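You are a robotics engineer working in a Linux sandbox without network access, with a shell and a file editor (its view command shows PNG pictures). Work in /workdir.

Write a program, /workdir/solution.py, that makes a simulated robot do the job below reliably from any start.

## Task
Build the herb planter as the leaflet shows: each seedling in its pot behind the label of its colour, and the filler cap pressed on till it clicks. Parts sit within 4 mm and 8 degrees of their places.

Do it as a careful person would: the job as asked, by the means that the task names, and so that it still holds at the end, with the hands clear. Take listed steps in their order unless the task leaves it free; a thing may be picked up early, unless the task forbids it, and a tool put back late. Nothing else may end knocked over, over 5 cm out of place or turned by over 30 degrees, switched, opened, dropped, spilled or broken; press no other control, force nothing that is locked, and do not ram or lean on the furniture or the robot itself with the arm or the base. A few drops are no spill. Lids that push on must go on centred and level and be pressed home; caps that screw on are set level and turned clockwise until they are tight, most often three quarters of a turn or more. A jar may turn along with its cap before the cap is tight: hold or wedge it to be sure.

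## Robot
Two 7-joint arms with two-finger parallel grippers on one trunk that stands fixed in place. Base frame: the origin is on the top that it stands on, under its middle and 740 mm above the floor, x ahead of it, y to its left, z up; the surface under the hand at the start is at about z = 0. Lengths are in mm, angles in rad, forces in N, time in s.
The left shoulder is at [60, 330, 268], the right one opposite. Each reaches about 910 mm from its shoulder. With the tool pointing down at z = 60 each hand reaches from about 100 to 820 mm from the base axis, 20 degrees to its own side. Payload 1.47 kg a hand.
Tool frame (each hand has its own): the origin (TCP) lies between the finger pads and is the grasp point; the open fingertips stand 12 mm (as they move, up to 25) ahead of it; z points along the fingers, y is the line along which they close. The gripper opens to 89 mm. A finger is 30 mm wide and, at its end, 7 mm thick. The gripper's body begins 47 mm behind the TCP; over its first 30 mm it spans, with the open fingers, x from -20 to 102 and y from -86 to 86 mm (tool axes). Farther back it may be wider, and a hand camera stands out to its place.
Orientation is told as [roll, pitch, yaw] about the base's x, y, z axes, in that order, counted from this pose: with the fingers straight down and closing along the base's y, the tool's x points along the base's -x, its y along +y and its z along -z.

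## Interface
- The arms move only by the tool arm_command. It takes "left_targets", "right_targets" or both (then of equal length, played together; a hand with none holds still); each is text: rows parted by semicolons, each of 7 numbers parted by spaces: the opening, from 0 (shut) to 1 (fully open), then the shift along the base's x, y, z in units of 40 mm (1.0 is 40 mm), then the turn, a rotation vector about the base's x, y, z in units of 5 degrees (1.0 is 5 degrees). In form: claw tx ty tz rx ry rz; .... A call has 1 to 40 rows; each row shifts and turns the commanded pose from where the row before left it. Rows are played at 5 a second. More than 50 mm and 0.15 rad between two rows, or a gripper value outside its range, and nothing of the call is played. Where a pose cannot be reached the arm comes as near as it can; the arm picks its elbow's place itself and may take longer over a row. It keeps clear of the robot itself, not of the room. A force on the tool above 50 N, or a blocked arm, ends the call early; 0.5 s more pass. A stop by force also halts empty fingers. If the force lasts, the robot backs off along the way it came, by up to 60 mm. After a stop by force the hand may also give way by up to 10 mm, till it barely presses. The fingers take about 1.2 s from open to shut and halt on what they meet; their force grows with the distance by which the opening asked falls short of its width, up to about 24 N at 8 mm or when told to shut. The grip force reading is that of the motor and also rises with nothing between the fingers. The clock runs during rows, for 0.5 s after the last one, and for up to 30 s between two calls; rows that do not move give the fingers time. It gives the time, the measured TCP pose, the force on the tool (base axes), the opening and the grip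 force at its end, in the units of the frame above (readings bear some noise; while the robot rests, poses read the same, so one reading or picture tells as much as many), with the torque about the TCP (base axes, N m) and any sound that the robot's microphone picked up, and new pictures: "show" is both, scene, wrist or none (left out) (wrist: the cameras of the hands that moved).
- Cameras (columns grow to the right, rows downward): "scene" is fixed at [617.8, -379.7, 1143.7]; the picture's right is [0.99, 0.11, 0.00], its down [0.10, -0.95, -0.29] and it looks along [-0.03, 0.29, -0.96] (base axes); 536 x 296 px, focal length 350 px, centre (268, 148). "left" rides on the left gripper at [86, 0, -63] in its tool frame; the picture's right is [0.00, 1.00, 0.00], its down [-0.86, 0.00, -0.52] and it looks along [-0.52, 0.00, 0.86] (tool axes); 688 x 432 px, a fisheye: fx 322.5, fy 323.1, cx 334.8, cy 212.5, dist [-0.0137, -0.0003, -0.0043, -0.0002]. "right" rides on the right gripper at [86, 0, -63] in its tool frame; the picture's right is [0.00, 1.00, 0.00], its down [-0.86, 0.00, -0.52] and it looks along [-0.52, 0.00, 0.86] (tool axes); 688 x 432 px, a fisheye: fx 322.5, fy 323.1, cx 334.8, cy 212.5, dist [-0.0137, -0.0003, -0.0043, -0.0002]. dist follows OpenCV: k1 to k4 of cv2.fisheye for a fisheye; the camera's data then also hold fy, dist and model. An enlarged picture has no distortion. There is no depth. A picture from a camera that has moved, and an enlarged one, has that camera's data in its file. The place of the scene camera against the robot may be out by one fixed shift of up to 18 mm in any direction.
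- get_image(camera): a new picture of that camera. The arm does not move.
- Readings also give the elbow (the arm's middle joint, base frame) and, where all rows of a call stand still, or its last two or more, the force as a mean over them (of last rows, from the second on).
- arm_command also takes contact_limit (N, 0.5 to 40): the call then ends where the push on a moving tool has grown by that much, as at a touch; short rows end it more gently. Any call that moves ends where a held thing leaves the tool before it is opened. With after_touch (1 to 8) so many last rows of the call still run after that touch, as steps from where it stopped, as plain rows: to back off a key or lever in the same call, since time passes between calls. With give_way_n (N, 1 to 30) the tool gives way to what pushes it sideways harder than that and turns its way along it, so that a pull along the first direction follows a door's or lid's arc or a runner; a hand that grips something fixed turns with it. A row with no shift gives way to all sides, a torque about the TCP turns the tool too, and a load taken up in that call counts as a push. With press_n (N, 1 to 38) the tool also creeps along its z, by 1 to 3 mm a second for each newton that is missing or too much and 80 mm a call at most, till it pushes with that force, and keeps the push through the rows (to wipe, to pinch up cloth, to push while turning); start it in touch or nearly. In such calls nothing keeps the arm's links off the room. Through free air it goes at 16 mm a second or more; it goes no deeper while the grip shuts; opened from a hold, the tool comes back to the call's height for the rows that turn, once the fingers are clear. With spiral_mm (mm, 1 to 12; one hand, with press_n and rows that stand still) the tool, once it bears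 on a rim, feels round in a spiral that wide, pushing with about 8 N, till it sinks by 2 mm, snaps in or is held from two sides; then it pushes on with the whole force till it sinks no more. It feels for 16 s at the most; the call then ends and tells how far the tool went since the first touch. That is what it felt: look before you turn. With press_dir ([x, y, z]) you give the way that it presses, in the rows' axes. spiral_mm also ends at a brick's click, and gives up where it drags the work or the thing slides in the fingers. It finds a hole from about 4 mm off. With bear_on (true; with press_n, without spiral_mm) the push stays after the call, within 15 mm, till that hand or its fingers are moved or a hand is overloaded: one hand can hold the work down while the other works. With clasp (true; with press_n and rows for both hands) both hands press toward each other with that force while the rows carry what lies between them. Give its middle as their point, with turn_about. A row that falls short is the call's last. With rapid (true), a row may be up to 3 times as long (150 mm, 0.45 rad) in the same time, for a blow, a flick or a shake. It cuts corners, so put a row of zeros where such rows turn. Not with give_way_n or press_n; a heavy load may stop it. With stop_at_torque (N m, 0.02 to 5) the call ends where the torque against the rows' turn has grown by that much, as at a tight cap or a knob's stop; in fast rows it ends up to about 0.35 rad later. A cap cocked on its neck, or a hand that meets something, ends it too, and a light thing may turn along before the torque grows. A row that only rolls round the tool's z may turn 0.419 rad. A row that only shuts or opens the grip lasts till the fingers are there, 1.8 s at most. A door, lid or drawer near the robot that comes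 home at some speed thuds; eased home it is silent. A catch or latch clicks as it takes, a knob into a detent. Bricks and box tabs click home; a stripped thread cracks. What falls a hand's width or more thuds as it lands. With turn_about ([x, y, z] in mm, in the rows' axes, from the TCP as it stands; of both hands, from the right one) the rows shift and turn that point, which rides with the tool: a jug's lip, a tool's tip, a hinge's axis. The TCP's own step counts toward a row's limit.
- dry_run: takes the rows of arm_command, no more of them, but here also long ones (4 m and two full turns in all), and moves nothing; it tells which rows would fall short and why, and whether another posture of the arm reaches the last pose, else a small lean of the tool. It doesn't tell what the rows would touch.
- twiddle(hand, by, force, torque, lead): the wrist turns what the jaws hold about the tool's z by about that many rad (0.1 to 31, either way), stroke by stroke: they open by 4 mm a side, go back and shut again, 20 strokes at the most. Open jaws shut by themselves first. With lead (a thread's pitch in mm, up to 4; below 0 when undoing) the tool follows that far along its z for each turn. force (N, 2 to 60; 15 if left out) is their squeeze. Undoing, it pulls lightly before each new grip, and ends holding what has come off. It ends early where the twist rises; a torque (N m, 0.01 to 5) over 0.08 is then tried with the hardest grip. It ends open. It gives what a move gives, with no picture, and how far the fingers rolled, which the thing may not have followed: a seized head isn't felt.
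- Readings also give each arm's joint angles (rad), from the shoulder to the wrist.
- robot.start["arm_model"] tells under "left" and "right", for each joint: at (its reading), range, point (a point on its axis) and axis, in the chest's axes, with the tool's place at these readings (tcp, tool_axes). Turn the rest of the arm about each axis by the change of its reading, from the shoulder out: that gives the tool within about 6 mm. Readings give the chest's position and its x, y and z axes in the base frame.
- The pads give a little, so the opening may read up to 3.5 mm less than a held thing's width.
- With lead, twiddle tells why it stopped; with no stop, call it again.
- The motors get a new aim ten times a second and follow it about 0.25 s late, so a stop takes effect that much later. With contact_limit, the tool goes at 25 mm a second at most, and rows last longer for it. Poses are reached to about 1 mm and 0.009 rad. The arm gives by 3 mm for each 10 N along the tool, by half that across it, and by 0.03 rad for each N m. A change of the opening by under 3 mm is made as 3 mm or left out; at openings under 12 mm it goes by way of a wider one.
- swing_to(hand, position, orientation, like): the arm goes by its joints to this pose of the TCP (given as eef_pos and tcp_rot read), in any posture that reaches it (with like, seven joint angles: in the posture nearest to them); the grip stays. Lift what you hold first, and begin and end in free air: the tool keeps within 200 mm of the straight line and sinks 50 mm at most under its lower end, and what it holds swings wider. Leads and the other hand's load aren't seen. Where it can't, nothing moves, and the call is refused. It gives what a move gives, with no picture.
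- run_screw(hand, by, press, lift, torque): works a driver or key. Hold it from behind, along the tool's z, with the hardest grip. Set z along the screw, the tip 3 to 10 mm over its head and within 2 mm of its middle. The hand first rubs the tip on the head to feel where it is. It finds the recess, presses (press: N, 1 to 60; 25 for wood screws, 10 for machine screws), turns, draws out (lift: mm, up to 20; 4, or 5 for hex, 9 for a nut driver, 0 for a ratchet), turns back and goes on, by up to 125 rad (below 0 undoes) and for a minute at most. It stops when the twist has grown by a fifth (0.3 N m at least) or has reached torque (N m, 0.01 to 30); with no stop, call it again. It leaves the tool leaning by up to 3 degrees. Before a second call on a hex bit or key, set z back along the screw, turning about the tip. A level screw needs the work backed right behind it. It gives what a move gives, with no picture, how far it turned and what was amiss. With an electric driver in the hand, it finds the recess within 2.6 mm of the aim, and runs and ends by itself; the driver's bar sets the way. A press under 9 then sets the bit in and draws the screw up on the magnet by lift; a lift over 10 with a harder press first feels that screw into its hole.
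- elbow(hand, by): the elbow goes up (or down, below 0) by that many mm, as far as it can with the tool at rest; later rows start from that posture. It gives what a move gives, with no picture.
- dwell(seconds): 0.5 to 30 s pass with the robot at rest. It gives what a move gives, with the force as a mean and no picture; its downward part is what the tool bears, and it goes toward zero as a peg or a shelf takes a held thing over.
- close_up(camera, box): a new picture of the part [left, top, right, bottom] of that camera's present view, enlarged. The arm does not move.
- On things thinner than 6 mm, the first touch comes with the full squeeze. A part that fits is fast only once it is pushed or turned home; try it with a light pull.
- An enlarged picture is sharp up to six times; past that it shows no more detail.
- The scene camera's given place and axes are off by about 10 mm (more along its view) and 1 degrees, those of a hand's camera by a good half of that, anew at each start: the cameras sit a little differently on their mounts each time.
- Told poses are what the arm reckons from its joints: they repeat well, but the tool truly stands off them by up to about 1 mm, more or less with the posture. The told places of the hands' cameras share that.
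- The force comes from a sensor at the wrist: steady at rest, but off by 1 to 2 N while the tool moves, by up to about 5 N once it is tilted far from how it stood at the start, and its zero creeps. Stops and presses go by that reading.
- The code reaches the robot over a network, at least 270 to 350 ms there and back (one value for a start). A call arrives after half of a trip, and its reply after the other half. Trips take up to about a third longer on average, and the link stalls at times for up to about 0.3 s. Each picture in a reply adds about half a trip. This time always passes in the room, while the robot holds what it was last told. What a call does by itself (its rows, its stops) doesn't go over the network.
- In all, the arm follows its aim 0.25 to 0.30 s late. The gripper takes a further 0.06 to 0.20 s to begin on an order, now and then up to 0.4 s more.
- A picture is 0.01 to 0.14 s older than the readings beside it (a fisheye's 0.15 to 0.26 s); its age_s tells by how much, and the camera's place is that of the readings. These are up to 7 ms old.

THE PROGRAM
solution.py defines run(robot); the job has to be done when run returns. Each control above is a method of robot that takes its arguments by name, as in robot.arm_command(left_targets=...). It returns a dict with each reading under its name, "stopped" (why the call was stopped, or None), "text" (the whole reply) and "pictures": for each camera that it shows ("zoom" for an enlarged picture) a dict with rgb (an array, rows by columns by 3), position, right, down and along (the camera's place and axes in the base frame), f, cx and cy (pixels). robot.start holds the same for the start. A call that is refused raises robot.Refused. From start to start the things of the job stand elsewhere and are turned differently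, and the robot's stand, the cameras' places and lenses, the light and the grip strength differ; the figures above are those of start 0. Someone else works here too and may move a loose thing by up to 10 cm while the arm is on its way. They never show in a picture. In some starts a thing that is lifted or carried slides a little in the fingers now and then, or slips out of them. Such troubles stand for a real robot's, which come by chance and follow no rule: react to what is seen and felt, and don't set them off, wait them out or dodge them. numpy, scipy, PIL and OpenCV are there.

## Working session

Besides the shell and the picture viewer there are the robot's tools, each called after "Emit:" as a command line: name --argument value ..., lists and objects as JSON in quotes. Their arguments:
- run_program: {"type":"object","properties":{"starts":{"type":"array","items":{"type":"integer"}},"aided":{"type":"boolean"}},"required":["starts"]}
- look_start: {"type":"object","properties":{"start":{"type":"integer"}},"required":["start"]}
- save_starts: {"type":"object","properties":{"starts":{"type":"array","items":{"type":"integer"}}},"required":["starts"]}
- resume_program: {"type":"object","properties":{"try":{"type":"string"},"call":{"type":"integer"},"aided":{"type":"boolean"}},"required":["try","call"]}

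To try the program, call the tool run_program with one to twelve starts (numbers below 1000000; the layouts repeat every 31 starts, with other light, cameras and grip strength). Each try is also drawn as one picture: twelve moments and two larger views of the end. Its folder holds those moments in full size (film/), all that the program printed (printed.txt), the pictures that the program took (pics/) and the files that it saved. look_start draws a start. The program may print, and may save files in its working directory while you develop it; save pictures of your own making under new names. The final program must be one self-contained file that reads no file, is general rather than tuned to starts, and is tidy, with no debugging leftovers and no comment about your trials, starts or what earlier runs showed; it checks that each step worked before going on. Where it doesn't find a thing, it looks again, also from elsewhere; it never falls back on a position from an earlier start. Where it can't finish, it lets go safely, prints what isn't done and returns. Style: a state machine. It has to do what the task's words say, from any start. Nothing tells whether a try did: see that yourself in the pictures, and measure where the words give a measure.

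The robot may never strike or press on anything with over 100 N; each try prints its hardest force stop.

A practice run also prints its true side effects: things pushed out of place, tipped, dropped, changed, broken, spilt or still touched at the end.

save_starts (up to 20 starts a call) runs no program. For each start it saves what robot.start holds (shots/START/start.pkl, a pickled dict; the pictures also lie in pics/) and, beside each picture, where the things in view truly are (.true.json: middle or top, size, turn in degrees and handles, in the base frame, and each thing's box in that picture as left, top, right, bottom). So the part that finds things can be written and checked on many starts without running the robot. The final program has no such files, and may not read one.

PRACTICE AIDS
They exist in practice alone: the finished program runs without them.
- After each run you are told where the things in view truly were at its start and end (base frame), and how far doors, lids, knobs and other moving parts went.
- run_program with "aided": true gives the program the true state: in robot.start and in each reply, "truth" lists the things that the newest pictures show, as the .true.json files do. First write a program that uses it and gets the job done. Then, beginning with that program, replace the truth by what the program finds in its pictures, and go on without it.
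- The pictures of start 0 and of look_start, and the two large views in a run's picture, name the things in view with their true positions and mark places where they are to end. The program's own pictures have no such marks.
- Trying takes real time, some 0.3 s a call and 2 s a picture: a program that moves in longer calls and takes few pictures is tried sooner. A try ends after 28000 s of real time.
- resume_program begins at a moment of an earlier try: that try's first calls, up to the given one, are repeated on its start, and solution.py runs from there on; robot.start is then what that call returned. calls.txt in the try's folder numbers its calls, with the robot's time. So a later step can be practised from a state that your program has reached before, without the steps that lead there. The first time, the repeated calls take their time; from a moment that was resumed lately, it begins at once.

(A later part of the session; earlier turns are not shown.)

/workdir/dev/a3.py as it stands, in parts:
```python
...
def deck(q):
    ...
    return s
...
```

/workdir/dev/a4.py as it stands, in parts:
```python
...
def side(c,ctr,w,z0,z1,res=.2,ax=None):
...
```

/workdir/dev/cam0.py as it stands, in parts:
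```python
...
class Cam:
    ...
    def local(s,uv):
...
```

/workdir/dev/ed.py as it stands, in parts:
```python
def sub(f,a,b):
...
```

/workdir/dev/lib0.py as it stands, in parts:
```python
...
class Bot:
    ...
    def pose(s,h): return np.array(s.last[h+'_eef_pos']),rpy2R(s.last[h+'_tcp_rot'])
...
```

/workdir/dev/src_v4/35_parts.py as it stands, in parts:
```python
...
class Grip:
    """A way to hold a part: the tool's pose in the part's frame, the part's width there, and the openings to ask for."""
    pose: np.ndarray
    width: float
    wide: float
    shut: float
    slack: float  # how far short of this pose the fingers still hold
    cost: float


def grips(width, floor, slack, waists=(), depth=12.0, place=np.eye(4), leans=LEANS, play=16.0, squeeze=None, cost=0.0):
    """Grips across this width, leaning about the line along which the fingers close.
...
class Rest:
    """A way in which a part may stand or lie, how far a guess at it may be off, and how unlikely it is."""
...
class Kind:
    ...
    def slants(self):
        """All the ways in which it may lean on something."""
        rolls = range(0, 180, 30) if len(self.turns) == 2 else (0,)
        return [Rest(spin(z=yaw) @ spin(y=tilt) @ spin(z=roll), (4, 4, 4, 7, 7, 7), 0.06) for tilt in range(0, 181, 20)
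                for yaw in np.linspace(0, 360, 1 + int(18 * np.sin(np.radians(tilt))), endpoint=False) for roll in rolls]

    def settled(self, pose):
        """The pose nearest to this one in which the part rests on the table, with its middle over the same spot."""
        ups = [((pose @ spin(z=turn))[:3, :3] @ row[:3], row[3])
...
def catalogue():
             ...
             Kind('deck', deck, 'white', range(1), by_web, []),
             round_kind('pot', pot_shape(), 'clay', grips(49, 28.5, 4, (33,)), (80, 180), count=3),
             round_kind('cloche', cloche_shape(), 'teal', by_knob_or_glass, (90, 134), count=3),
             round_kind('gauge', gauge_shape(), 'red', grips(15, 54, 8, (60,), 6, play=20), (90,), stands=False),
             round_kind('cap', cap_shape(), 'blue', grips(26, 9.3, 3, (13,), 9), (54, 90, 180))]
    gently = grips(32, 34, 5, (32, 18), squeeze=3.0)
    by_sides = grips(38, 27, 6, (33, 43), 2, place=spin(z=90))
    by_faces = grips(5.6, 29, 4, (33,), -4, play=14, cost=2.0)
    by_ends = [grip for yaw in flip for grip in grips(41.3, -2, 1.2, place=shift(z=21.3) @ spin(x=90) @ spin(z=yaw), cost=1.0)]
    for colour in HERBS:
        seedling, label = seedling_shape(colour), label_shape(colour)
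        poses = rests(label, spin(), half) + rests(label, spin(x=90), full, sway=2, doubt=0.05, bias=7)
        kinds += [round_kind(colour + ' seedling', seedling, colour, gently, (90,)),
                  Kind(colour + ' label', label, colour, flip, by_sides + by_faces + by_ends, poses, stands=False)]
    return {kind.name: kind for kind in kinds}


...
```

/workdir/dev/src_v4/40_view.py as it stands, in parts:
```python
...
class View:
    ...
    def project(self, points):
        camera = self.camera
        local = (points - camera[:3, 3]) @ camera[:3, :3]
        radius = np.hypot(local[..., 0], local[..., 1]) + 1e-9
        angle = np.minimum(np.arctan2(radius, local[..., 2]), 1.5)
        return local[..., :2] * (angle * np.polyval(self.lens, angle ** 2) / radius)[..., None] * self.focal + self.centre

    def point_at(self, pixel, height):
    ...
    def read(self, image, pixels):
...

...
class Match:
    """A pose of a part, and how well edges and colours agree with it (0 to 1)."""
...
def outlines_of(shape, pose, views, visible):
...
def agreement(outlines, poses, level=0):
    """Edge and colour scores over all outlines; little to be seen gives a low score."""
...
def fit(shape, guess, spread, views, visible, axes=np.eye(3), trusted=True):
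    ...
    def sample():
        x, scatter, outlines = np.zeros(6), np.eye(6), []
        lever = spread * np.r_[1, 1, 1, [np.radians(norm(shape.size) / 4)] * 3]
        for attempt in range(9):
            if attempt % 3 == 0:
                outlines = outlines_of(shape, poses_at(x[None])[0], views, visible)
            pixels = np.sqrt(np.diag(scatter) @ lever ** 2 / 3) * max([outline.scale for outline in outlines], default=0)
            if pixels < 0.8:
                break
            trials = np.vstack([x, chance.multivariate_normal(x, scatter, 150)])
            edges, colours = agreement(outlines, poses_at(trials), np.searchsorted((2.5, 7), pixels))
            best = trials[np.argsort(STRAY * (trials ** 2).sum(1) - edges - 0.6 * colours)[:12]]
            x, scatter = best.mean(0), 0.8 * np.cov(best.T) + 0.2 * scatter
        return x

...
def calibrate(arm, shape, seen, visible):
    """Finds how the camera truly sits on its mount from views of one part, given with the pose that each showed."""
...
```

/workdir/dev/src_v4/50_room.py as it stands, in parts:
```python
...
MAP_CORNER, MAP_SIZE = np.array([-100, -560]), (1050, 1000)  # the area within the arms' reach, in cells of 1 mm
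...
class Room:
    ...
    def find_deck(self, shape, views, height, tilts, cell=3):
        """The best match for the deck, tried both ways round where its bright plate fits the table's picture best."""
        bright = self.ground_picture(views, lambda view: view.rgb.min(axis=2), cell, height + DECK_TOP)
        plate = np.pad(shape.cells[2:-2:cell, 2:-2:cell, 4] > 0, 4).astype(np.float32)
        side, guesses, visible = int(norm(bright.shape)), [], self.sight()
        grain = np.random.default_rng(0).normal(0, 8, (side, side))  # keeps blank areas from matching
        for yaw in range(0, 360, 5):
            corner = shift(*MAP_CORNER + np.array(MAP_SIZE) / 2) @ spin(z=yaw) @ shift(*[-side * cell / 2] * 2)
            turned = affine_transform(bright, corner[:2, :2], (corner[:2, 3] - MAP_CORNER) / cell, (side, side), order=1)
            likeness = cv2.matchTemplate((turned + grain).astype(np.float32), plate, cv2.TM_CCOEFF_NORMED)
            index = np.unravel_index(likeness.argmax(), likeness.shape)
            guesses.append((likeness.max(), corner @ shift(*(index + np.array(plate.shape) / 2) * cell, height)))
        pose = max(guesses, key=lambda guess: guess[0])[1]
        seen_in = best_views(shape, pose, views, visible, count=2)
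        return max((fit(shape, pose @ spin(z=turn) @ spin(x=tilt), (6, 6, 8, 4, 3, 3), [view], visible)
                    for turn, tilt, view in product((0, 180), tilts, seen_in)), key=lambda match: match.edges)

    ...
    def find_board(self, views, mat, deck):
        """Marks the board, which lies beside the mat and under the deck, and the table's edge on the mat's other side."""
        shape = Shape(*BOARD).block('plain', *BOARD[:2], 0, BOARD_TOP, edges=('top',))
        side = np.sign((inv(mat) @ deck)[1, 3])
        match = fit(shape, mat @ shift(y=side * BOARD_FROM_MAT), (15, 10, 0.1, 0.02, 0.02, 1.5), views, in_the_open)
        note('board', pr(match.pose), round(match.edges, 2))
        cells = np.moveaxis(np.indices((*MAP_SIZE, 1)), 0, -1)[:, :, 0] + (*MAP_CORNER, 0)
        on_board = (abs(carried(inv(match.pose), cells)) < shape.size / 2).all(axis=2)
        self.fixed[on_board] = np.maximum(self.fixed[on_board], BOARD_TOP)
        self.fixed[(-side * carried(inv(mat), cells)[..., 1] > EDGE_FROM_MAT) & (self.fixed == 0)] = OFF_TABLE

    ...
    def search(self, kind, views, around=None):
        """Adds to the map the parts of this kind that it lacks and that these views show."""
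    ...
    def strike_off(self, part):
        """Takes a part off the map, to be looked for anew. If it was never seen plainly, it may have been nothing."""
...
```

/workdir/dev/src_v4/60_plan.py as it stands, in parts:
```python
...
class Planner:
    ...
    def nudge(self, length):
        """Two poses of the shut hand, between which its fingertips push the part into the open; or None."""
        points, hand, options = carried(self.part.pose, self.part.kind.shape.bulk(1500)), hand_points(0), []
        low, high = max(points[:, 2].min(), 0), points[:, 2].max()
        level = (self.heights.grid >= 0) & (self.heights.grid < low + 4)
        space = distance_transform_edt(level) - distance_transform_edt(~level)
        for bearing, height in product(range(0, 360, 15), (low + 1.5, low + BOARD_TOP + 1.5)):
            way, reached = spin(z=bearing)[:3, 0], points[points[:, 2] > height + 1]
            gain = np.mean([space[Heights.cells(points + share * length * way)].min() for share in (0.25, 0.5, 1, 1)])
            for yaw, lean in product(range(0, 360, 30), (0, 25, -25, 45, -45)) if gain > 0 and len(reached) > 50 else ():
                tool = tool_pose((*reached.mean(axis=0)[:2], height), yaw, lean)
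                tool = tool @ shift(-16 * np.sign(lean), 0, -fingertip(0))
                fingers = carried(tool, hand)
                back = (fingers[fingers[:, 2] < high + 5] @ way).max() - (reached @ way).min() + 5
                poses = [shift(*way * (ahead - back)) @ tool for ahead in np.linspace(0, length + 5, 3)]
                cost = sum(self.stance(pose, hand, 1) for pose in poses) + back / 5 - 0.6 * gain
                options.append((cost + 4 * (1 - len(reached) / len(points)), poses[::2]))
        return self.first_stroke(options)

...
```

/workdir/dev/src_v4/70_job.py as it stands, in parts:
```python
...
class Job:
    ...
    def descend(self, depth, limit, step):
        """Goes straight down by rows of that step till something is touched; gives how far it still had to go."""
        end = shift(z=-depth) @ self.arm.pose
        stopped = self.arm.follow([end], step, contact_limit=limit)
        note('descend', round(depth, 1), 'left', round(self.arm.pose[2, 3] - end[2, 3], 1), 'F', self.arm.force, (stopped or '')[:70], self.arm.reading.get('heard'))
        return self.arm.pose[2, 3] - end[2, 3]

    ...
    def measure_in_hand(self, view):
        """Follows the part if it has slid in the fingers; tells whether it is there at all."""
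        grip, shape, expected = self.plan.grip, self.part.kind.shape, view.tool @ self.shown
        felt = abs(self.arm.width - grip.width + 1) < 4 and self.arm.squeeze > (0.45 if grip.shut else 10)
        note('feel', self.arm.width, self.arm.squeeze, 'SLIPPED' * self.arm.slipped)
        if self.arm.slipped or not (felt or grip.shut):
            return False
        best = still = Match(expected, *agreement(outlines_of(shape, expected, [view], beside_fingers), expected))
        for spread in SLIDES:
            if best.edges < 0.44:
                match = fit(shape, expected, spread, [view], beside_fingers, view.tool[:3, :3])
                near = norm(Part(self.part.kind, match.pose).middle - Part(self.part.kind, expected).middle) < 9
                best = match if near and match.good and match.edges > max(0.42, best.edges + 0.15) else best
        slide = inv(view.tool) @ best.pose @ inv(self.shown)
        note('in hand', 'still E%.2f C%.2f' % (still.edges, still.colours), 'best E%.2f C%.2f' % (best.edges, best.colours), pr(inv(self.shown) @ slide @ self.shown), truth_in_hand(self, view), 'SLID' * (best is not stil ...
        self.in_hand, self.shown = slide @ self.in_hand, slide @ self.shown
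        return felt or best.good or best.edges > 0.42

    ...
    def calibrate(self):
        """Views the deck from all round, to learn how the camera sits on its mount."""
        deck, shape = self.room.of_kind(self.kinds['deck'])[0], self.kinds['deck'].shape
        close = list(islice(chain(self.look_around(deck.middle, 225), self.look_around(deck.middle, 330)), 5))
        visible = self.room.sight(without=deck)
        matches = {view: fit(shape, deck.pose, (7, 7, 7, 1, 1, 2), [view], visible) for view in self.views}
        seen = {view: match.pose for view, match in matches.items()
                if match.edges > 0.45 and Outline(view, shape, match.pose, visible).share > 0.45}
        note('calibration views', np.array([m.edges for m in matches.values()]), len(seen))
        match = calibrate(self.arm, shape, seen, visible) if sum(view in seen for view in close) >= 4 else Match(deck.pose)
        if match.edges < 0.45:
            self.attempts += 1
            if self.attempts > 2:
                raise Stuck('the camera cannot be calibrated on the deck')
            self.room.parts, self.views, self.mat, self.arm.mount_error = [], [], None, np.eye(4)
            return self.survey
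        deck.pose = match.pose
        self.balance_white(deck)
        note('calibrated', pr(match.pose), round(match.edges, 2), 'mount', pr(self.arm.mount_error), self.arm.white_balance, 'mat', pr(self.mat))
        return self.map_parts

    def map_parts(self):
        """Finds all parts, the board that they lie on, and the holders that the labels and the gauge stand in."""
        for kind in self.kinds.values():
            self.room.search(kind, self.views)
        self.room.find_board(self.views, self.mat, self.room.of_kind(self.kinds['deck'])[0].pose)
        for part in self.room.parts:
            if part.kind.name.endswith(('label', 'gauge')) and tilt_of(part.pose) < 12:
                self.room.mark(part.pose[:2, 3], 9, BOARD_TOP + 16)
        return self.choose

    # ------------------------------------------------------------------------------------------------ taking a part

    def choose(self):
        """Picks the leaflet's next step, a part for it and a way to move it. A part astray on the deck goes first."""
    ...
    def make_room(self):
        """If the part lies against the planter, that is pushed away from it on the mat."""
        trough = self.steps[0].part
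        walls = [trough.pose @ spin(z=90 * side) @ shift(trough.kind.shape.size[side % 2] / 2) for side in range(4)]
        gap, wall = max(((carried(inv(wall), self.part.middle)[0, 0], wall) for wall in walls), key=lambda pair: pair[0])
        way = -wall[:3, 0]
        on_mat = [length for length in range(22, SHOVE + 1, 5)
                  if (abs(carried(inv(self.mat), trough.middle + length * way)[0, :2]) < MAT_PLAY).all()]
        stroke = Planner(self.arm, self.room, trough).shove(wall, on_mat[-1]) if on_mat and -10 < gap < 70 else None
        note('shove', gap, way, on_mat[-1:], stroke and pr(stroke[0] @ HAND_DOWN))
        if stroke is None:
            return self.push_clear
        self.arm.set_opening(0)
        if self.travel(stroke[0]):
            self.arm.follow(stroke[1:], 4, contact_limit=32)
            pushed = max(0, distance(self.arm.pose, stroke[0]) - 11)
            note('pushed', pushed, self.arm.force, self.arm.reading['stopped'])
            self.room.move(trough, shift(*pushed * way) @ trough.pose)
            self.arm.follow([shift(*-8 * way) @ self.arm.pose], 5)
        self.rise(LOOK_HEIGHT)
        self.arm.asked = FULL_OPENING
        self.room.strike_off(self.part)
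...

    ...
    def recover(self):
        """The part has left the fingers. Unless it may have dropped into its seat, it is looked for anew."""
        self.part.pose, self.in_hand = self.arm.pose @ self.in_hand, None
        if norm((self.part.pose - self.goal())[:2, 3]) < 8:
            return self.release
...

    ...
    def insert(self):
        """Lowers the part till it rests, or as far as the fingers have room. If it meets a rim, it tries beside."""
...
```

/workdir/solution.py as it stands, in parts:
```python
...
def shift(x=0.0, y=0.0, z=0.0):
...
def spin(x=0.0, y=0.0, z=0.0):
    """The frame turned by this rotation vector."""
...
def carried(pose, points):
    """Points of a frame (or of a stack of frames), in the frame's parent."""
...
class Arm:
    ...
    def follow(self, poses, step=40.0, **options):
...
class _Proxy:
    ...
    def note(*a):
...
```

```bash
cd /workdir/dev; cat > lint.py <<'EOF'
import ast, sys, re
src = open(sys.argv[1]).read(); tree = ast.parse(src)
for i, l in enumerate(src.split('\n'), 1):
    if len(l) > 120: print('long', i, len(l), l.strip()[:70])
    if l.rstrip() != l: print('trailing', i)
loads = [n.id for n in ast.walk(tree) if isinstance(n, ast.Name) and isinstance(n.ctx, ast.Load)]
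attrs = [n.attr for n in ast.walk(tree) if isinstance(n, ast.Attribute) and isinstance(n.ctx, ast.Load)]
stores = set(n.attr for n in ast.walk(tree) if isinstance(n, ast.Attribute) and isinstance(n.ctx, ast.Store))
for a in stores:
    if a not in attrs: print('attr never read', a)
for n in tree.body:
    names = []
    if isinstance(n, (ast.Import, ast.ImportFrom)): names = [a.asname or a.name for a in n.names]
    elif isinstance(n, (ast.FunctionDef, ast.ClassDef)): names = [n.name]
    elif isinstance(n, ast.Assign): names = [m.id for t in n.targets for m in ast.walk(t) if isinstance(m, ast.Name)]
    for name in names:
        if name not in loads: print('unused global', name)
    if isinstance(n, ast.ClassDef):
        for m in n.body:
            if isinstance(m, ast.FunctionDef) and m.name not in attrs and not m.name.startswith('__'): print('unused method', n.name, m.name)
            if isinstance(m, ast.AnnAssign) and m.target.id not in attrs: print('unused field', n.name, m.target.id)
for f in ast.walk(tree):
    if isinstance(f, ast.FunctionDef):
        ld = {n.id for n in ast.walk(f) if isinstance(n, ast.Name) and isinstance(n.ctx, ast.Load)}
        st = {n.id for n in ast.walk(f) if isinstance(n, ast.Name) and isinstance(n.ctx, ast.Store)} | {a.arg for a in f.args.args}
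        for name in st - ld - {'_', 'self'}: print('unused local', f.name, name)
import builtins
defined = set(dir(builtins)) | {n.id for n in ast.walk(tree) if isinstance(n, ast.Name) and isinstance(n.ctx, ast.Store)} | {n.name for n in ast.walk(tree) if isinstance(n, (ast.FunctionDef, ast.ClassDef))} | {a.arg for n in ast.walk(tree) if isinstance(n, ast.arguments) for a in n.args + n.kwonlyargs + [x for x in (n.vararg, n.kwarg) if x]} | {a.asname or a.name for n in ast.walk(tree) if isinstance(n, (ast.Import, ast.ImportFrom)) for a in n.names} | {n.name for n in ast.walk(tree) if isinstance(n, ast.ExceptHandler)}
print('undefined', set(loads) - defined)
EOF
cat src/*.py | grep -v '^ *note(' > /tmp/final_try.py; python3 lint.py /tmp/final_try.py; cat harness.py; cat ed.py
```

```text
long 383 121 """A way to hold a part: the tool's pose in the part's frame, the part
long 444 121 for yaw in np.linspace(0, 360, 1 + int(18 * np.sin(np.radians(tilt))),
long 482 127 by_ends = [grip for yaw in flip for grip in grips(41.3, -2, 1.2, place
long 552 122 return local[..., :2] * (angle * np.polyval(self.lens, angle ** 2) / r
long 748 121 pixels = np.sqrt(np.diag(scatter) @ lever ** 2 / 3) * max([outline.sca
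long 934 121 turned = affine_transform(bright, corner[:2, :2], (corner[:2, 3] - MAP
long 968 122 """Marks the board, which lies beside the mat and under the deck, and 
long 1260 121 for yaw, lean in product(range(0, 360, 30), (0, 25, -25, 45, -45)) if 
long 1525 123 match = calibrate(self.arm, shape, seen, visible) if sum(view in seen 
long 1608 121 gap, wall = max(((carried(inv(wall), self.part.middle)[0, 0], wall) fo
unused global run
unused local descend stopped
unused local measure_in_hand still
undefined set()


# ---- development harness (not part of the final program)
import pickle as _pickle, traceback as _tb, time as _time, zlib as _zlib, base64 as _b64
DROP = globals().get('DROP', 0.0); SNAP = globals().get('SNAP'); ONLY = globals().get('ONLY')
class _Proxy:
    def __init__(s, robot):
        s._r = robot; s.start = dict(robot.start); s.Refused = robot.Refused; s.log = []; s.truth = robot.start.get('truth'); s.clock = 0
        s.job = None; s.state = None; s.drop_in = None; s.base = 0
        s.rng = np.random.default_rng(int(abs(robot.start.get('right_eef_pos', [1])[0]) * 1000) + globals().get('SEED', 0))
    def raw(s, name, **k):
        try: r = getattr(s._r, name)(**k)
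        except s._r.Refused as e:
            s.log.append((name, k, {'refused': str(e)})); print('   refused', name, str(e)[:150]); raise
        q = dict(r)
        if q.get('pictures'):
            q['pictures'] = {c: dict(p, rgb=cv2.imencode('.png', p['rgb'])[1]) for c, p in q['pictures'].items()}
        if r.get('truth') is not None and r.get('pictures'): s.truth = r['truth']
        s.clock = r.get('clock', s.clock)
        s.log.append((name, k, q)); return r
    def arm_command(s, **k):
        if s.drop_in is not None and s.state == 'carry' and 'right_targets' in k and 'contact_limit' not in k:
            rows = k['right_targets'].split('; '); r = int(s.drop_in * max(1, len(rows) - 3)); s.drop_in = None
            shut = rows[0].split()[0]; wide = '%.4f' % min(1, (s.job.plan.grip.width + 25) / 89)
            rows = rows[:r] + [wide + ' ' + row.split(' ', 1)[1] for row in rows[r:r + 2]] + [wide + ' 0 0 0 0 0 0'] * 2
            a = s.raw('arm_command', right_targets='; '.join(rows))
            note('INJECTED drop', s.job.part.kind.name, a['right_eef_pos'])
            s.raw('arm_command', right_targets='; '.join([wide + ' 0 0 1 0 0 0'] * 2))
            a = dict(s.raw('arm_command', right_targets='; '.join([shut + ' 0 0 0 0 0 0'] * 2)))
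            a['stopped'] = 'the held thing left the tool'; return a
        return s.raw('arm_command', **k)
    def __getattr__(s, name):
        return lambda **k: s.raw(name, **k)
def _snap(j):
    parts = j.room.parts + j.room.lost + j.room.phantoms
    return _zlib.compress(_pickle.dumps(dict(start={k: v for k, v in PROXY.start.items() if k not in ('pictures', 'truth')}, parts=[(p.kind.name, p.pose, p.score, p.placed) for p in parts], n=(len(j.room.parts), len(j.room.lost)),
        steps=[(parts.index(t.part) if t.part in parts else None, t.tries, t.inspected, t.failed) for t in j.steps], fixed=j.room.fixed, mat=j.mat, spots=j.spots,
        mount=j.arm.mount_error, wb=j.arm.white_balance, asked=j.arm.asked, clicked=j.clicked, sounds=j.arm.sounds, pose=j.arm.pose, reading={k: v for k, v in j.arm.reading.items() if k not in ('pictures', 'truth')})))
def _restore(j, d):
    parts = [Part(j.kinds[n], *rest) for n, *rest in d['parts']]; a, b = d['n']
    j.room.parts, j.room.lost, j.room.phantoms, j.room.fixed = parts[:a], parts[a:a + b], parts[a + b:], d['fixed']
    for t, (i, t.tries, t.inspected, t.failed) in zip(j.steps, d['steps']): t.part = None if i is None else parts[i]
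    j.mat, j.spots, j.clicked = d['mat'], d['spots'], d['clicked']
    j.arm.mount_error, j.arm.white_balance, j.arm.asked, j.arm.sounds, j.arm.pose = d['mount'], d['wb'], d['asked'], d['sounds'], d['pose']
def run(robot):
    import builtins
    p = _Proxy(robot); globals()['PROXY'] = p; t0 = _time.process_time(); snaps = {}
    trace = open('trace.txt', 'w')
    def note(*a):
        if a[0] == '>':
            p.state = a[1]
            if a[1] == 'choose': snaps[p.base + len(p.log)] = _snap(p.job)
            if a[1] == 'lift':
                j = p.job; chance = DROP * (1 if j.step.tries == 1 else 0.25) * (0.3 if j.step in j.steps[:2] else 1)
                p.drop_in = p.rng.random() ** 0.7 if p.rng.random() < chance else None
        builtins.print('[%3d %4.0fs p%d]' % (p.base + len(p.log), p.clock, sum(1 for l in p.log if l[2].get('pictures'))), *a, file=trace, flush=True)
    def both(*a):
        note(*a); builtins.print(*a)
    globals()['note'] = note; globals()['print'] = both
    np.set_printoptions(suppress=True, precision=2, linewidth=160)
    try:
        if SNAP:
            d = _pickle.loads(_zlib.decompress(_b64.b64decode(SNAP[1]))); p.base = SNAP[0]
            p.start = {**d['start'], **d['reading'], **{k: v for k, v in p.start.items() if v is not None and k != 'arm_model'}}
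        p.job = Job(p)
        if SNAP:
            j = p.job; _restore(j, d); j.prepare = j.choose; j.step = next((t for t in j.steps if t.part is None), None)
            if j.step: j.step.tries = 0
            if globals().get('FIRST'): j.part = j.room.loose(j.step.kind)[0]; j.prepare = getattr(j, FIRST)
            if globals().get('MORE'):
                last = j.steps[j.steps.index(j.step) + MORE - 1]; ch = j.choose
                def choose(): return j.leave if last.part else ch()
                j.choose = choose
        p.job.run()
    except Exception: both(_tb.format_exc())
    finally:
        both('calls', len(p.log), 'clock', p.clock, 'cpu', round(_time.process_time() - t0))
        _pickle.dump((dict(p.start), p.log), open('log.pkl', 'wb')); _pickle.dump(snaps, open('snaps.pkl', 'wb'))
def pr(T):
    return '(%.1f %.1f %.1f) r(%.1f %.1f %.1f)' % (*T[:3, 3], *Rotation.from_matrix(T[:3, :3]).as_euler('xyz', degrees=True))
_NAME = {'basil seedling':'green seedling','perilla seedling':'purple seedling','marjoram seedling':'yellow seedling','basil label':'green label','perilla label':'purple label','marjoram label':'yellow label','pot':'pot','cloche':'cloche','gauge':'gauge','cap':'cap','trough':'trough','deck':'deck'}
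def truth_of(part):
    T = [t for t in (PROXY.truth or []) if any(k in t['name'] and v == part.kind.name for k, v in _NAME.items())]
    if not T: return ''
    t = min(T, key=lambda t: norm(part.middle - t['centre'])); return 'truth %s yaw %s tilt %s' % (t['centre'], t['yaw'], t['tilt'])
def truth_in_hand(job, view):
    T = [t for t in (PROXY.truth or []) if any(k in t['name'] and v == job.part.kind.name for k, v in _NAME.items())]
    if not T: return ''
    P = view.tool @ job.in_hand; mid = carried(P, [job.part.kind.shape.size * (0, 0, 0.5)])[0]
    t = min(T, key=lambda t: norm(mid - t['centre'])); return 'TRUE-est %s tilt %s/%.0f' % (((t['centre'] - mid) @ view.tool[:3, :3]).round(1), t['tilt'], tilt_of(P))
Arm.force = property(lambda s: np.array(s.reading[s.side + '_contact_force']))
def sub(f,a,b):
    s=open('/workdir/dev/src/'+f).read(); assert s.count(a)==1,(f,s.count(a),a); open('/workdir/dev/src/'+f,'w').write(s.replace(a,b))
def between(f,a,b,new):
    """replace from the start of a up to (not including) b"""
    s=open('/workdir/dev/src/'+f).read(); assert s.count(a)==1,(f,s.count(a),a); i=s.index(a); j=s.index(b,i+1) if b else len(s)
    open('/workdir/dev/src/'+f,'w').write(s[:i]+new+s[j:])
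```

```bash
cd /workdir/dev; cat > /tmp/e1.py <<'EOF'
import sys; sys.path.insert(0,'/workdir/dev')
from ed import *
sub('35_parts.py','''    """A way to hold a part: the tool's pose in the part's frame, the part's width there, and the openings to ask for."""''',
 '''    """A way to hold a part: the tool's pose in the part's frame, the part's width there, and the jaws' openings."""''')
sub('35_parts.py','''        return [Rest(spin(z=yaw) @ spin(y=tilt) @ spin(z=roll), (4, 4, 4, 7, 7, 7), 0.06) for tilt in range(0, 181, 20)
                for yaw in np.linspace(0, 360, 1 + int(18 * np.sin(np.radians(tilt))), endpoint=False) for roll in rolls]
''','''        return [Rest(spin(z=yaw) @ spin(y=tilt) @ spin(z=roll), (4, 4, 4, 7, 7, 7), 0.06)
                for tilt in range(0, 181, 20)
                for yaw in np.linspace(0, 360, 1 + int(18 * np.sin(np.radians(tilt))), endpoint=False)
                for roll in rolls]
''')
sub('35_parts.py','''    by_ends = [grip for yaw in flip for grip in grips(41.3, -2, 1.2, place=shift(z=21.3) @ spin(x=90) @ spin(z=yaw), cost=1.0)]
''','''    lying = shift(z=21.3) @ spin(x=90)
    by_ends = [grip for yaw in flip for grip in grips(41.3, -2, 1.2, place=lying @ spin(z=yaw), cost=1.0)]
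''')
sub('40_view.py','''        return local[..., :2] * (angle * np.polyval(self.lens, angle ** 2) / radius)[..., None] * self.focal + self.centre
''','''        bent = angle * np.polyval(self.lens, angle ** 2)
        return local[..., :2] * (bent / radius)[..., None] * self.focal + self.centre
''')
sub('40_view.py','''            pixels = np.sqrt(np.diag(scatter) @ lever ** 2 / 3) * max([outline.scale for outline in outlines], default=0)
''','''            scale = max([outline.scale for outline in outlines], default=0)
            pixels = np.sqrt(np.diag(scatter) @ lever ** 2 / 3) * scale
''')
sub('50_room.py','''            turned = affine_transform(bright, corner[:2, :2], (corner[:2, 3] - MAP_CORNER) / cell, (side, side), order=1)
''','''            offset = (corner[:2, 3] - MAP_CORNER) / cell
            turned = affine_transform(bright, corner[:2, :2], offset, (side, side), order=1)
''')
sub('50_room.py','''"""Marks the board, which lies beside the mat and under the deck, and the table's edge on the mat's other side."""''',
 '''"""Marks the board, which lies beside the mat and under the deck, and the table's edge beyond the mat."""''')
sub('60_plan.py','''            for yaw, lean in product(range(0, 360, 30), (0, 25, -25, 45, -45)) if gain > 0 and len(reached) > 50 else ():
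''','''            if gain <= 0 or len(reached) <= 50:
                continue
            for yaw, lean in product(range(0, 360, 30), (0, 25, -25, 45, -45)):
''')
sub('70_job.py','''        match = calibrate(self.arm, shape, seen, visible) if sum(view in seen for view in close) >= 4 else Match(deck.pose)
''','''        enough = sum(view in seen for view in close) >= 4
        match = calibrate(self.arm, shape, seen, visible) if enough else Match(deck.pose)
''')
sub('70_job.py','''        gap, wall = max(((carried(inv(wall), self.part.middle)[0, 0], wall) for wall in walls), key=lambda pair: pair[0])
        way = -wall[:3, 0]
''','''        gaps = [carried(inv(wall), self.part.middle)[0, 0] for wall in walls]
        gap, wall = max(gaps), walls[np.argmax(gaps)]
        way = -wall[:3, 0]
''')
sub('70_job.py','''        stopped = self.arm.follow([end], step, contact_limit=limit)
        note('descend', round(depth, 1), 'left', round(self.arm.pose[2, 3] - end[2, 3], 1), 'F', self.arm.force, (stopped or '')[:70], self.arm.reading.get('heard'))
''','''        self.arm.follow([end], step, contact_limit=limit)
        note('descend', round(depth, 1), 'left', round(self.arm.pose[2, 3] - end[2, 3], 1), 'F', self.arm.force, (self.arm.reading['stopped'] or '')[:70], self.arm.reading.get('heard'))
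''')
sub('70_job.py','''        best = still = Match(expected, *agreement(outlines_of(shape, expected, [view], beside_fingers), expected))
''','''        best = Match(expected, *agreement(outlines_of(shape, expected, [view], beside_fingers), expected))
        note('still', 'E%.2f C%.2f' % (best.edges, best.colours))
''')
sub('70_job.py','''note('in hand', 'still E%.2f C%.2f' % (still.edges, still.colours), 'best''','''note('in hand', 'best''')
sub('70_job.py',''''SLID' * (best is not still))''',''''SLID' * (best.pose is not expected))''')
sub('70_job.py','''        self.part.pose, self.in_hand = self.arm.pose @ self.in_hand, None
        if norm(''','''        print(f'The {self.part.kind.name} has slipped from the fingers.')
        self.part.pose, self.in_hand = self.arm.pose @ self.in_hand, None
        if norm(''')
sub('70_job.py','''                return self.choose
        self.room.strike_off(part)
        self.room.search(part.kind, views[::-1], part.middle)
''','''                return self.choose
        print(f'The {part.kind.name} does not sit as it should.')
        self.room.strike_off(part)
        self.room.search(part.kind, views[::-1], part.middle)
''')
EOF
python3 /tmp/e1.py; ./mk.sh final; python3 lint.py ../solution.py; python3 -c "
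import ast; ast.parse(open('/workdir/solution.py').read())"; grep -n "note\|truth\| pr(" ../solution.py; wc -l ../solution.py
```

```text
unused global run
undefined set()
1889 ../solution.py
```

Emit:
run_program --starts '[20,21,22,23,24,25]' --aided false

```text
start 20: the program ran to its end; ended at 820 s after 437 calls; force stops 0; side effects: none; picture: runs/025_start20/film.png
truly, at the start (base frame, mm): glazed trough middle [426.0, -174.0, 34.0], turned 89.0 degrees; planter deck middle [430.0, 41.0, 32.0], turned 0.0 degrees; clay herb pot middle [225.0, 71.0, 30.0], turned 0.0 degrees; sweet basil seedling middle [620.0, -24.0, 44.0], turned 0.0 degrees; sweet basil label middle [692.0, -119.0, 31.0], turned 0.0 degrees; herb cloche middle [143.0, 65.0, 50.0], turned -124.0 degrees; clay herb pot middle [225.0, -24.0, 30.0], turned 0.0 degrees; red perilla seedling middle [620.0, -119.0, 44.0], turned 0.0 degrees; red perilla label middle [692.0, 71.0, 31.0], turned 0.0 degrees; herb cloche middle [115.0, -24.0, 50.0], turned 0.0 degrees; clay herb pot middle [225.0, -119.0, 30.0], turned 0.0 degrees; golden marjoram seedling middle [620.0, 71.0, 44.0], turned 0.0 degrees; golden marjoram label middle [692.0, -24.0, 31.0], turned 0.0 degrees; herb cloche middle [106.0, -210.0, 40.0], turned -172.0 degrees; water gauge middle [765.0, 26.0, 48.0], turned 0.0 degrees; filler cap middle [765.0, -74.0, 20.0], turned 0.0 degrees
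truly, at the end (base frame, mm): glazed trough middle [432.0, -273.0, 25.0], turned 0.0 degrees; planter deck middle [433.0, -273.0, 52.0], turned 0.0 degrees; clay herb pot middle [338.0, -260.0, 42.0], turned 0.0 degrees; sweet basil seedling middle [338.0, -260.0, 60.0], turned 2.0 degrees; sweet basil label middle [338.0, -310.0, 69.0], turned 0.0 degrees; herb cloche middle [338.0, -261.0, 88.0], turned -129.0 degrees; clay herb pot middle [408.0, -259.0, 42.0], turned 0.0 degrees; red perilla seedling middle [408.0, -259.0, 60.0], turned 0.0 degrees; red perilla label middle [408.0, -309.0, 69.0], turned 0.0 degrees; herb cloche middle [409.0, -260.0, 88.0], turned 0.0 degrees; clay herb pot middle [478.0, -259.0, 42.0], turned 0.0 degrees; golden marjoram seedling middle [478.0, -260.0, 60.0], turned 2.0 degrees; golden marjoram label middle [478.0, -310.0, 69.0], turned 0.0 degrees; herb cloche middle [478.0, -259.0, 88.0], turned -172.0 degrees; water gauge middle [537.0, -246.0, 58.0], turned 0.0 degrees; filler cap middle [537.0, -294.0, 62.0], turned -60.0 degrees
The deck does not sit as it should.
The herb planter is built.

start 21: the program ran to its end; ended at 892 s after 467 calls; force stops 0; side effects: none; picture: runs/025_start21/film.png
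truly, at the start (base frame, mm): glazed trough middle [430.0, -96.0, 35.0], turned 0.0 degrees; planter deck middle [430.0, 41.0, 32.0], turned 0.0 degrees; clay herb pot middle [225.0, 71.0, 30.0], turned 0.0 degrees; sweet basil seedling middle [620.0, -24.0, 44.0], turned 0.0 degrees; sweet basil label middle [692.0, -119.0, 31.0], turned 0.0 degrees; herb cloche middle [114.0, 183.0, 28.0], turned 174.0 degrees; clay herb pot middle [225.0, -24.0, 30.0], turned 0.0 degrees; red perilla seedling middle [620.0, -119.0, 44.0], turned 0.0 degrees; red perilla label middle [692.0, 71.0, 31.0], turned 0.0 degrees; herb cloche middle [115.0, -24.0, 50.0], turned 0.0 degrees; clay herb pot middle [225.0, -119.0, 30.0], turned 0.0 degrees; golden marjoram seedling middle [608.0, 82.0, 44.0], turned -37.0 degrees; golden marjoram label middle [692.0, -24.0, 31.0], turned 0.0 degrees; herb cloche middle [123.0, -213.0, 40.0], turned 23.0 degrees; water gauge middle [765.0, 26.0, 48.0], turned 0.0 degrees; filler cap middle [765.0, -74.0, 20.0], turned 0.0 degrees
truly, at the end (base frame, mm): glazed trough middle [426.0, -279.0, 25.0], turned 1.0 degrees; planter deck middle [427.0, -278.0, 52.0], turned 1.0 degrees; clay herb pot middle [402.0, -265.0, 42.0], turned 1.0 degrees; sweet basil seedling middle [333.0, -266.0, 60.0], turned 1.0 degrees; sweet basil label middle [333.0, -317.0, 69.0], turned 1.0 degrees; herb cloche middle [474.0, -263.0, 88.0], turned -16.0 degrees; clay herb pot middle [333.0, -266.0, 42.0], turned 0.0 degrees; red perilla seedling middle [403.0, -265.0, 60.0], turned 1.0 degrees; red perilla label middle [403.0, -315.0, 69.0], turned 2.0 degrees; herb cloche middle [334.0, -266.0, 88.0], turned -4.0 degrees; clay herb pot middle [473.0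, -263.0, 42.0], turned 1.0 degrees; golden marjoram seedling middle [473.0, -264.0, 60.0], turned -33.0 degrees; golden marjoram label middle [473.0, -314.0, 69.0], turned 1.0 degrees; herb cloche middle [402.0, -266.0, 88.0], turned 24.0 degrees; water gauge middle [637.0, -251.0, 8.0], turned -90.0 degrees; filler cap middle [765.0, -74.0, 20.0], turned 0.0 degrees
Cannot go on: the gauge cannot be brought to its place
Not done: gauge, cap, the cap's click

start 22: the program ran to its end; ended at 772 s after 412 calls; force stops 0; side effects: none; picture: runs/025_start22/film.png
truly, at the start (base frame, mm): glazed trough middle [430.0, -96.0, 35.0], turned 0.0 degrees; planter deck middle [430.0, 41.0, 32.0], turned 0.0 degrees; clay herb pot middle [225.0, 71.0, 30.0], turned 0.0 degrees; sweet basil seedling middle [620.0, -24.0, 44.0], turned 0.0 degrees; sweet basil label middle [692.0, -119.0, 31.0], turned 0.0 degrees; herb cloche middle [99.0, 144.0, 46.0], turned -6.0 degrees; clay herb pot middle [225.0, -24.0, 30.0], turned 0.0 degrees; red perilla seedling middle [620.0, -119.0, 44.0], turned 0.0 degrees; red perilla label middle [692.0, 71.0, 31.0], turned 0.0 degrees; herb cloche middle [142.0, 59.0, 50.0], turned -3.0 degrees; clay herb pot middle [225.0, -119.0, 30.0], turned 0.0 degrees; golden marjoram seedling middle [621.0, 84.0, 44.0], turned -62.0 degrees; golden marjoram label middle [692.0, -24.0, 31.0], turned 0.0 degrees; herb cloche middle [115.0, -119.0, 50.0], turned 0.0 degrees; water gauge middle [765.0, 26.0, 48.0], turned 0.0 degrees; filler cap middle [753.0, -85.0, 20.0], turned 103.0 degrees
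truly, at the end (base frame, mm): glazed trough middle [435.0, -272.0, 25.0], turned -1.0 degrees; planter deck middle [436.0, -273.0, 52.0], turned -1.0 degrees; clay herb pot middle [342.0, -257.0, 42.0], turned -1.0 degrees; sweet basil seedling middle [342.0, -257.0, 60.0], turned 1.0 degrees; sweet basil label middle [341.0, -309.0, 69.0], turned -1.0 degrees; herb cloche middle [483.0, -259.0, 88.0], turned -22.0 degrees; clay herb pot middle [411.0, -258.0, 42.0], turned -1.0 degrees; red perilla seedling middle [411.0, -258.0, 60.0], turned 1.0 degrees; red perilla label middle [410.0, -309.0, 69.0], turned -2.0 degrees; herb cloche middle [342.0, -257.0, 88.0], turned -3.0 degrees; clay herb pot middle [482.0, -260.0, 42.0], turned -1.0 degrees; golden marjoram seedling middle [482.0, -260.0, 60.0], turned -63.0 degrees; golden marjoram label middle [481.0, -309.0, 69.0], turned -1.0 degrees; herb cloche middle [412.0, -259.0, 88.0], turned -1.0 degrees; water gauge middle [540.0, -248.0, 58.0], turned -1.0 degrees; filler cap middle [540.0, -296.0, 62.0], turned 95.0 degrees
The herb planter is built.

start 23: the program ran to its end; ended at 779 s after 408 calls; force stops 0; side effects: none; picture: runs/025_start23/film.png
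truly, at the start (base frame, mm): glazed trough middle [430.0, -96.0, 35.0], turned 0.0 degrees; planter deck middle [430.0, 41.0, 32.0], turned 0.0 degrees; clay herb pot middle [225.0, 71.0, 30.0], turned 0.0 degrees; sweet basil seedling middle [620.0, -24.0, 44.0], turned 0.0 degrees; sweet basil label middle [692.0, -119.0, 31.0], turned 0.0 degrees; herb cloche middle [110.0, 154.0, 40.0], turned 1.0 degrees; clay herb pot middle [225.0, -24.0, 30.0], turned 0.0 degrees; red perilla seedling middle [620.0, -119.0, 44.0], turned 0.0 degrees; red perilla label middle [692.0, 71.0, 31.0], turned 0.0 degrees; herb cloche middle [115.0, -24.0, 50.0], turned 0.0 degrees; clay herb pot middle [225.0, -119.0, 30.0], turned 0.0 degrees; golden marjoram seedling middle [620.0, 71.0, 44.0], turned 0.0 degrees; golden marjoram label middle [692.0, -24.0, 31.0], turned 0.0 degrees; herb cloche middle [115.0, -119.0, 50.0], turned 0.0 degrees; water gauge middle [765.0, 26.0, 48.0], turned 0.0 degrees; filler cap middle [765.0, -74.0, 20.0], turned 0.0 degrees
truly, at the end (base frame, mm): glazed trough middle [424.0, -278.0, 25.0], turned 0.0 degrees; planter deck middle [425.0, -278.0, 52.0], turned 0.0 degrees; clay herb pot middle [330.0, -264.0, 42.0], turned 1.0 degrees; sweet basil seedling middle [330.0, -265.0, 60.0], turned 3.0 degrees; sweet basil label middle [330.0, -314.0, 69.0], turned 0.0 degrees; herb cloche middle [331.0, -265.0, 88.0], turned 1.0 degrees; clay herb pot middle [401.0, -264.0, 42.0], turned 0.0 degrees; red perilla seedling middle [401.0, -265.0, 60.0], turned -1.0 degrees; red perilla label middle [400.0, -314.0, 69.0], turned 0.0 degrees; herb cloche middle [400.0, -264.0, 88.0], turned 0.0 degrees; clay herb pot middle [471.0, -263.0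, 42.0], turned 1.0 degrees; golden marjoram seedling middle [471.0, -265.0, 60.0], turned 1.0 degrees; golden marjoram label middle [470.0, -315.0, 69.0], turned 0.0 degrees; herb cloche middle [471.0, -264.0, 88.0], turned 0.0 degrees; water gauge middle [529.0, -251.0, 58.0], turned 0.0 degrees; filler cap middle [529.0, -299.0, 62.0], turned -45.0 degrees
The herb planter is built.

start 24: the program ran to its end; ended at 896 s after 453 calls; force stops 0; side effects: none; picture: runs/025_start24/film.png
truly, at the start (base frame, mm): glazed trough middle [406.0, -166.0, 34.0], turned -58.0 degrees; planter deck middle [438.0, 50.0, 32.0], turned -1.0 degrees; clay herb pot middle [234.0, 84.0, 30.0], turned -1.0 degrees; sweet basil seedling middle [627.0, -19.0, 44.0], turned -1.0 degrees; sweet basil label middle [697.0, -115.0, 31.0], turned -1.0 degrees; herb cloche middle [144.0, 97.0, 50.0], turned 126.0 degrees; clay herb pot middle [232.0, -11.0, 30.0], turned -1.0 degrees; red perilla seedling middle [625.0, -114.0, 44.0], turned -1.0 degrees; red perilla label middle [701.0, 75.0, 31.0], turned -1.0 degrees; herb cloche middle [122.0, -8.0, 50.0], turned -1.0 degrees; clay herb pot middle [230.0, -106.0, 30.0], turned -1.0 degrees; golden marjoram seedling middle [629.0, 76.0, 44.0], turned -1.0 degrees; golden marjoram label middle [699.0, -20.0, 31.0], turned -1.0 degrees; herb cloche middle [120.0, -103.0, 50.0], turned -1.0 degrees; water gauge middle [773.0, 28.0, 48.0], turned -1.0 degrees; filler cap middle [782.0, -68.0, 20.0], turned 81.0 degrees
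truly, at the end (base frame, mm): glazed trough middle [427.0, -275.0, 25.0], turned 0.0 degrees; planter deck middle [428.0, -275.0, 52.0], turned 0.0 degrees; clay herb pot middle [403.0, -261.0, 42.0], turned -7.0 degrees; sweet basil seedling middle [333.0, -261.0, 60.0], turned -2.0 degrees; sweet basil label middle [333.0, -311.0, 69.0], turned 0.0 degrees; herb cloche middle [403.0, -261.0, 88.0], turned 127.0 degrees; clay herb pot middle [333.0, -261.0, 42.0], turned -1.0 degrees; red perilla seedling middle [404.0, -261.0, 60.0], turned -1.0 degrees; red perilla label middle [403.0, -313.0, 69.0], turned 1.0 degrees; herb cloche middle [333.0, -261.0, 88.0], turned -1.0 degrees; clay herb pot middle [473.0, -260.0, 42.0], turned -1.0 degrees; golden marjoram seedling middle [473.0, -261.0, 60.0], turned 0.0 degrees; golden marjoram label middle [473.0, -312.0, 69.0], turned 0.0 degrees; herb cloche middle [474.0, -261.0, 88.0], turned -1.0 degrees; water gauge middle [531.0, -248.0, 58.0], turned -16.0 degrees; filler cap middle [532.0, -296.0, 62.0], turned 111.0 degrees
The deck does not sit as it should.
The herb planter is built.

start 25: the program ran to its end; ended at 1222 s after 550 calls; force stops 0; side effects: none; picture: runs/025_start25/film.png
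truly, at the start (base frame, mm): glazed trough middle [430.0, -96.0, 35.0], turned 0.0 degrees; planter deck middle [430.0, 41.0, 32.0], turned 0.0 degrees; clay herb pot middle [225.0, 71.0, 30.0], turned 0.0 degrees; sweet basil seedling middle [638.0, -27.0, 44.0], turned -7.0 degrees; sweet basil label middle [692.0, -119.0, 31.0], turned 0.0 degrees; herb cloche middle [125.0, 186.0, 30.0], turned 134.0 degrees; clay herb pot middle [225.0, -24.0, 30.0], turned 0.0 degrees; red perilla seedling middle [620.0, -119.0, 44.0], turned 0.0 degrees; red perilla label middle [692.0, 71.0, 31.0], turned 0.0 degrees; herb cloche middle [38.0, 139.0, 44.0], turned 176.0 degrees; clay herb pot middle [225.0, -119.0, 30.0], turned 0.0 degrees; golden marjoram seedling middle [620.0, 71.0, 44.0], turned 0.0 degrees; golden marjoram label middle [692.0, -24.0, 31.0], turned 0.0 degrees; herb cloche middle [158.0, -218.0, 40.0], turned -20.0 degrees; water gauge middle [765.0, 26.0, 48.0], turned 0.0 degrees; filler cap middle [751.0, -69.0, 20.0], turned 71.0 degrees
truly, at the end (base frame, mm): glazed trough middle [432.0, -271.0, 25.0], turned 0.0 degrees; planter deck middle [433.0, -270.0, 52.0], turned 0.0 degrees; clay herb pot middle [409.0, -257.0, 42.0], turned 0.0 degrees; sweet basil seedling middle [340.0, -256.0, 60.0], turned -5.0 degrees; sweet basil label middle [692.0, -119.0, 31.0], turned 0.0 degrees; herb cloche middle [125.0, 186.0, 30.0], turned 134.0 degrees; clay herb pot middle [339.0, -256.0, 42.0], turned 0.0 degrees; red perilla seedling middle [408.0, -258.0, 60.0], turned -2.0 degrees; red perilla label middle [692.0, 71.0, 31.0], turned 0.0 degrees; herb cloche middle [338.0, -257.0, 88.0], turned 146.0 degrees; clay herb pot middle [477.0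, -255.0, 42.0], turned -1.0 degrees; golden marjoram seedling middle [478.0, -256.0, 60.0], turned -4.0 degrees; golden marjoram label middle [692.0, -24.0, 31.0], turned 0.0 degrees; herb cloche middle [408.0, -257.0, 88.0], turned -14.0 degrees; water gauge middle [765.0, 26.0, 48.0], turned 0.0 degrees; filler cap middle [751.0, -69.0, 20.0], turned 71.0 degrees
The yellow seedling has slipped from the fingers.
Cannot go on: no cloche is to be seen
Not done: cloche, green label, purple label, yellow label, gauge, cap, the cap's click
```

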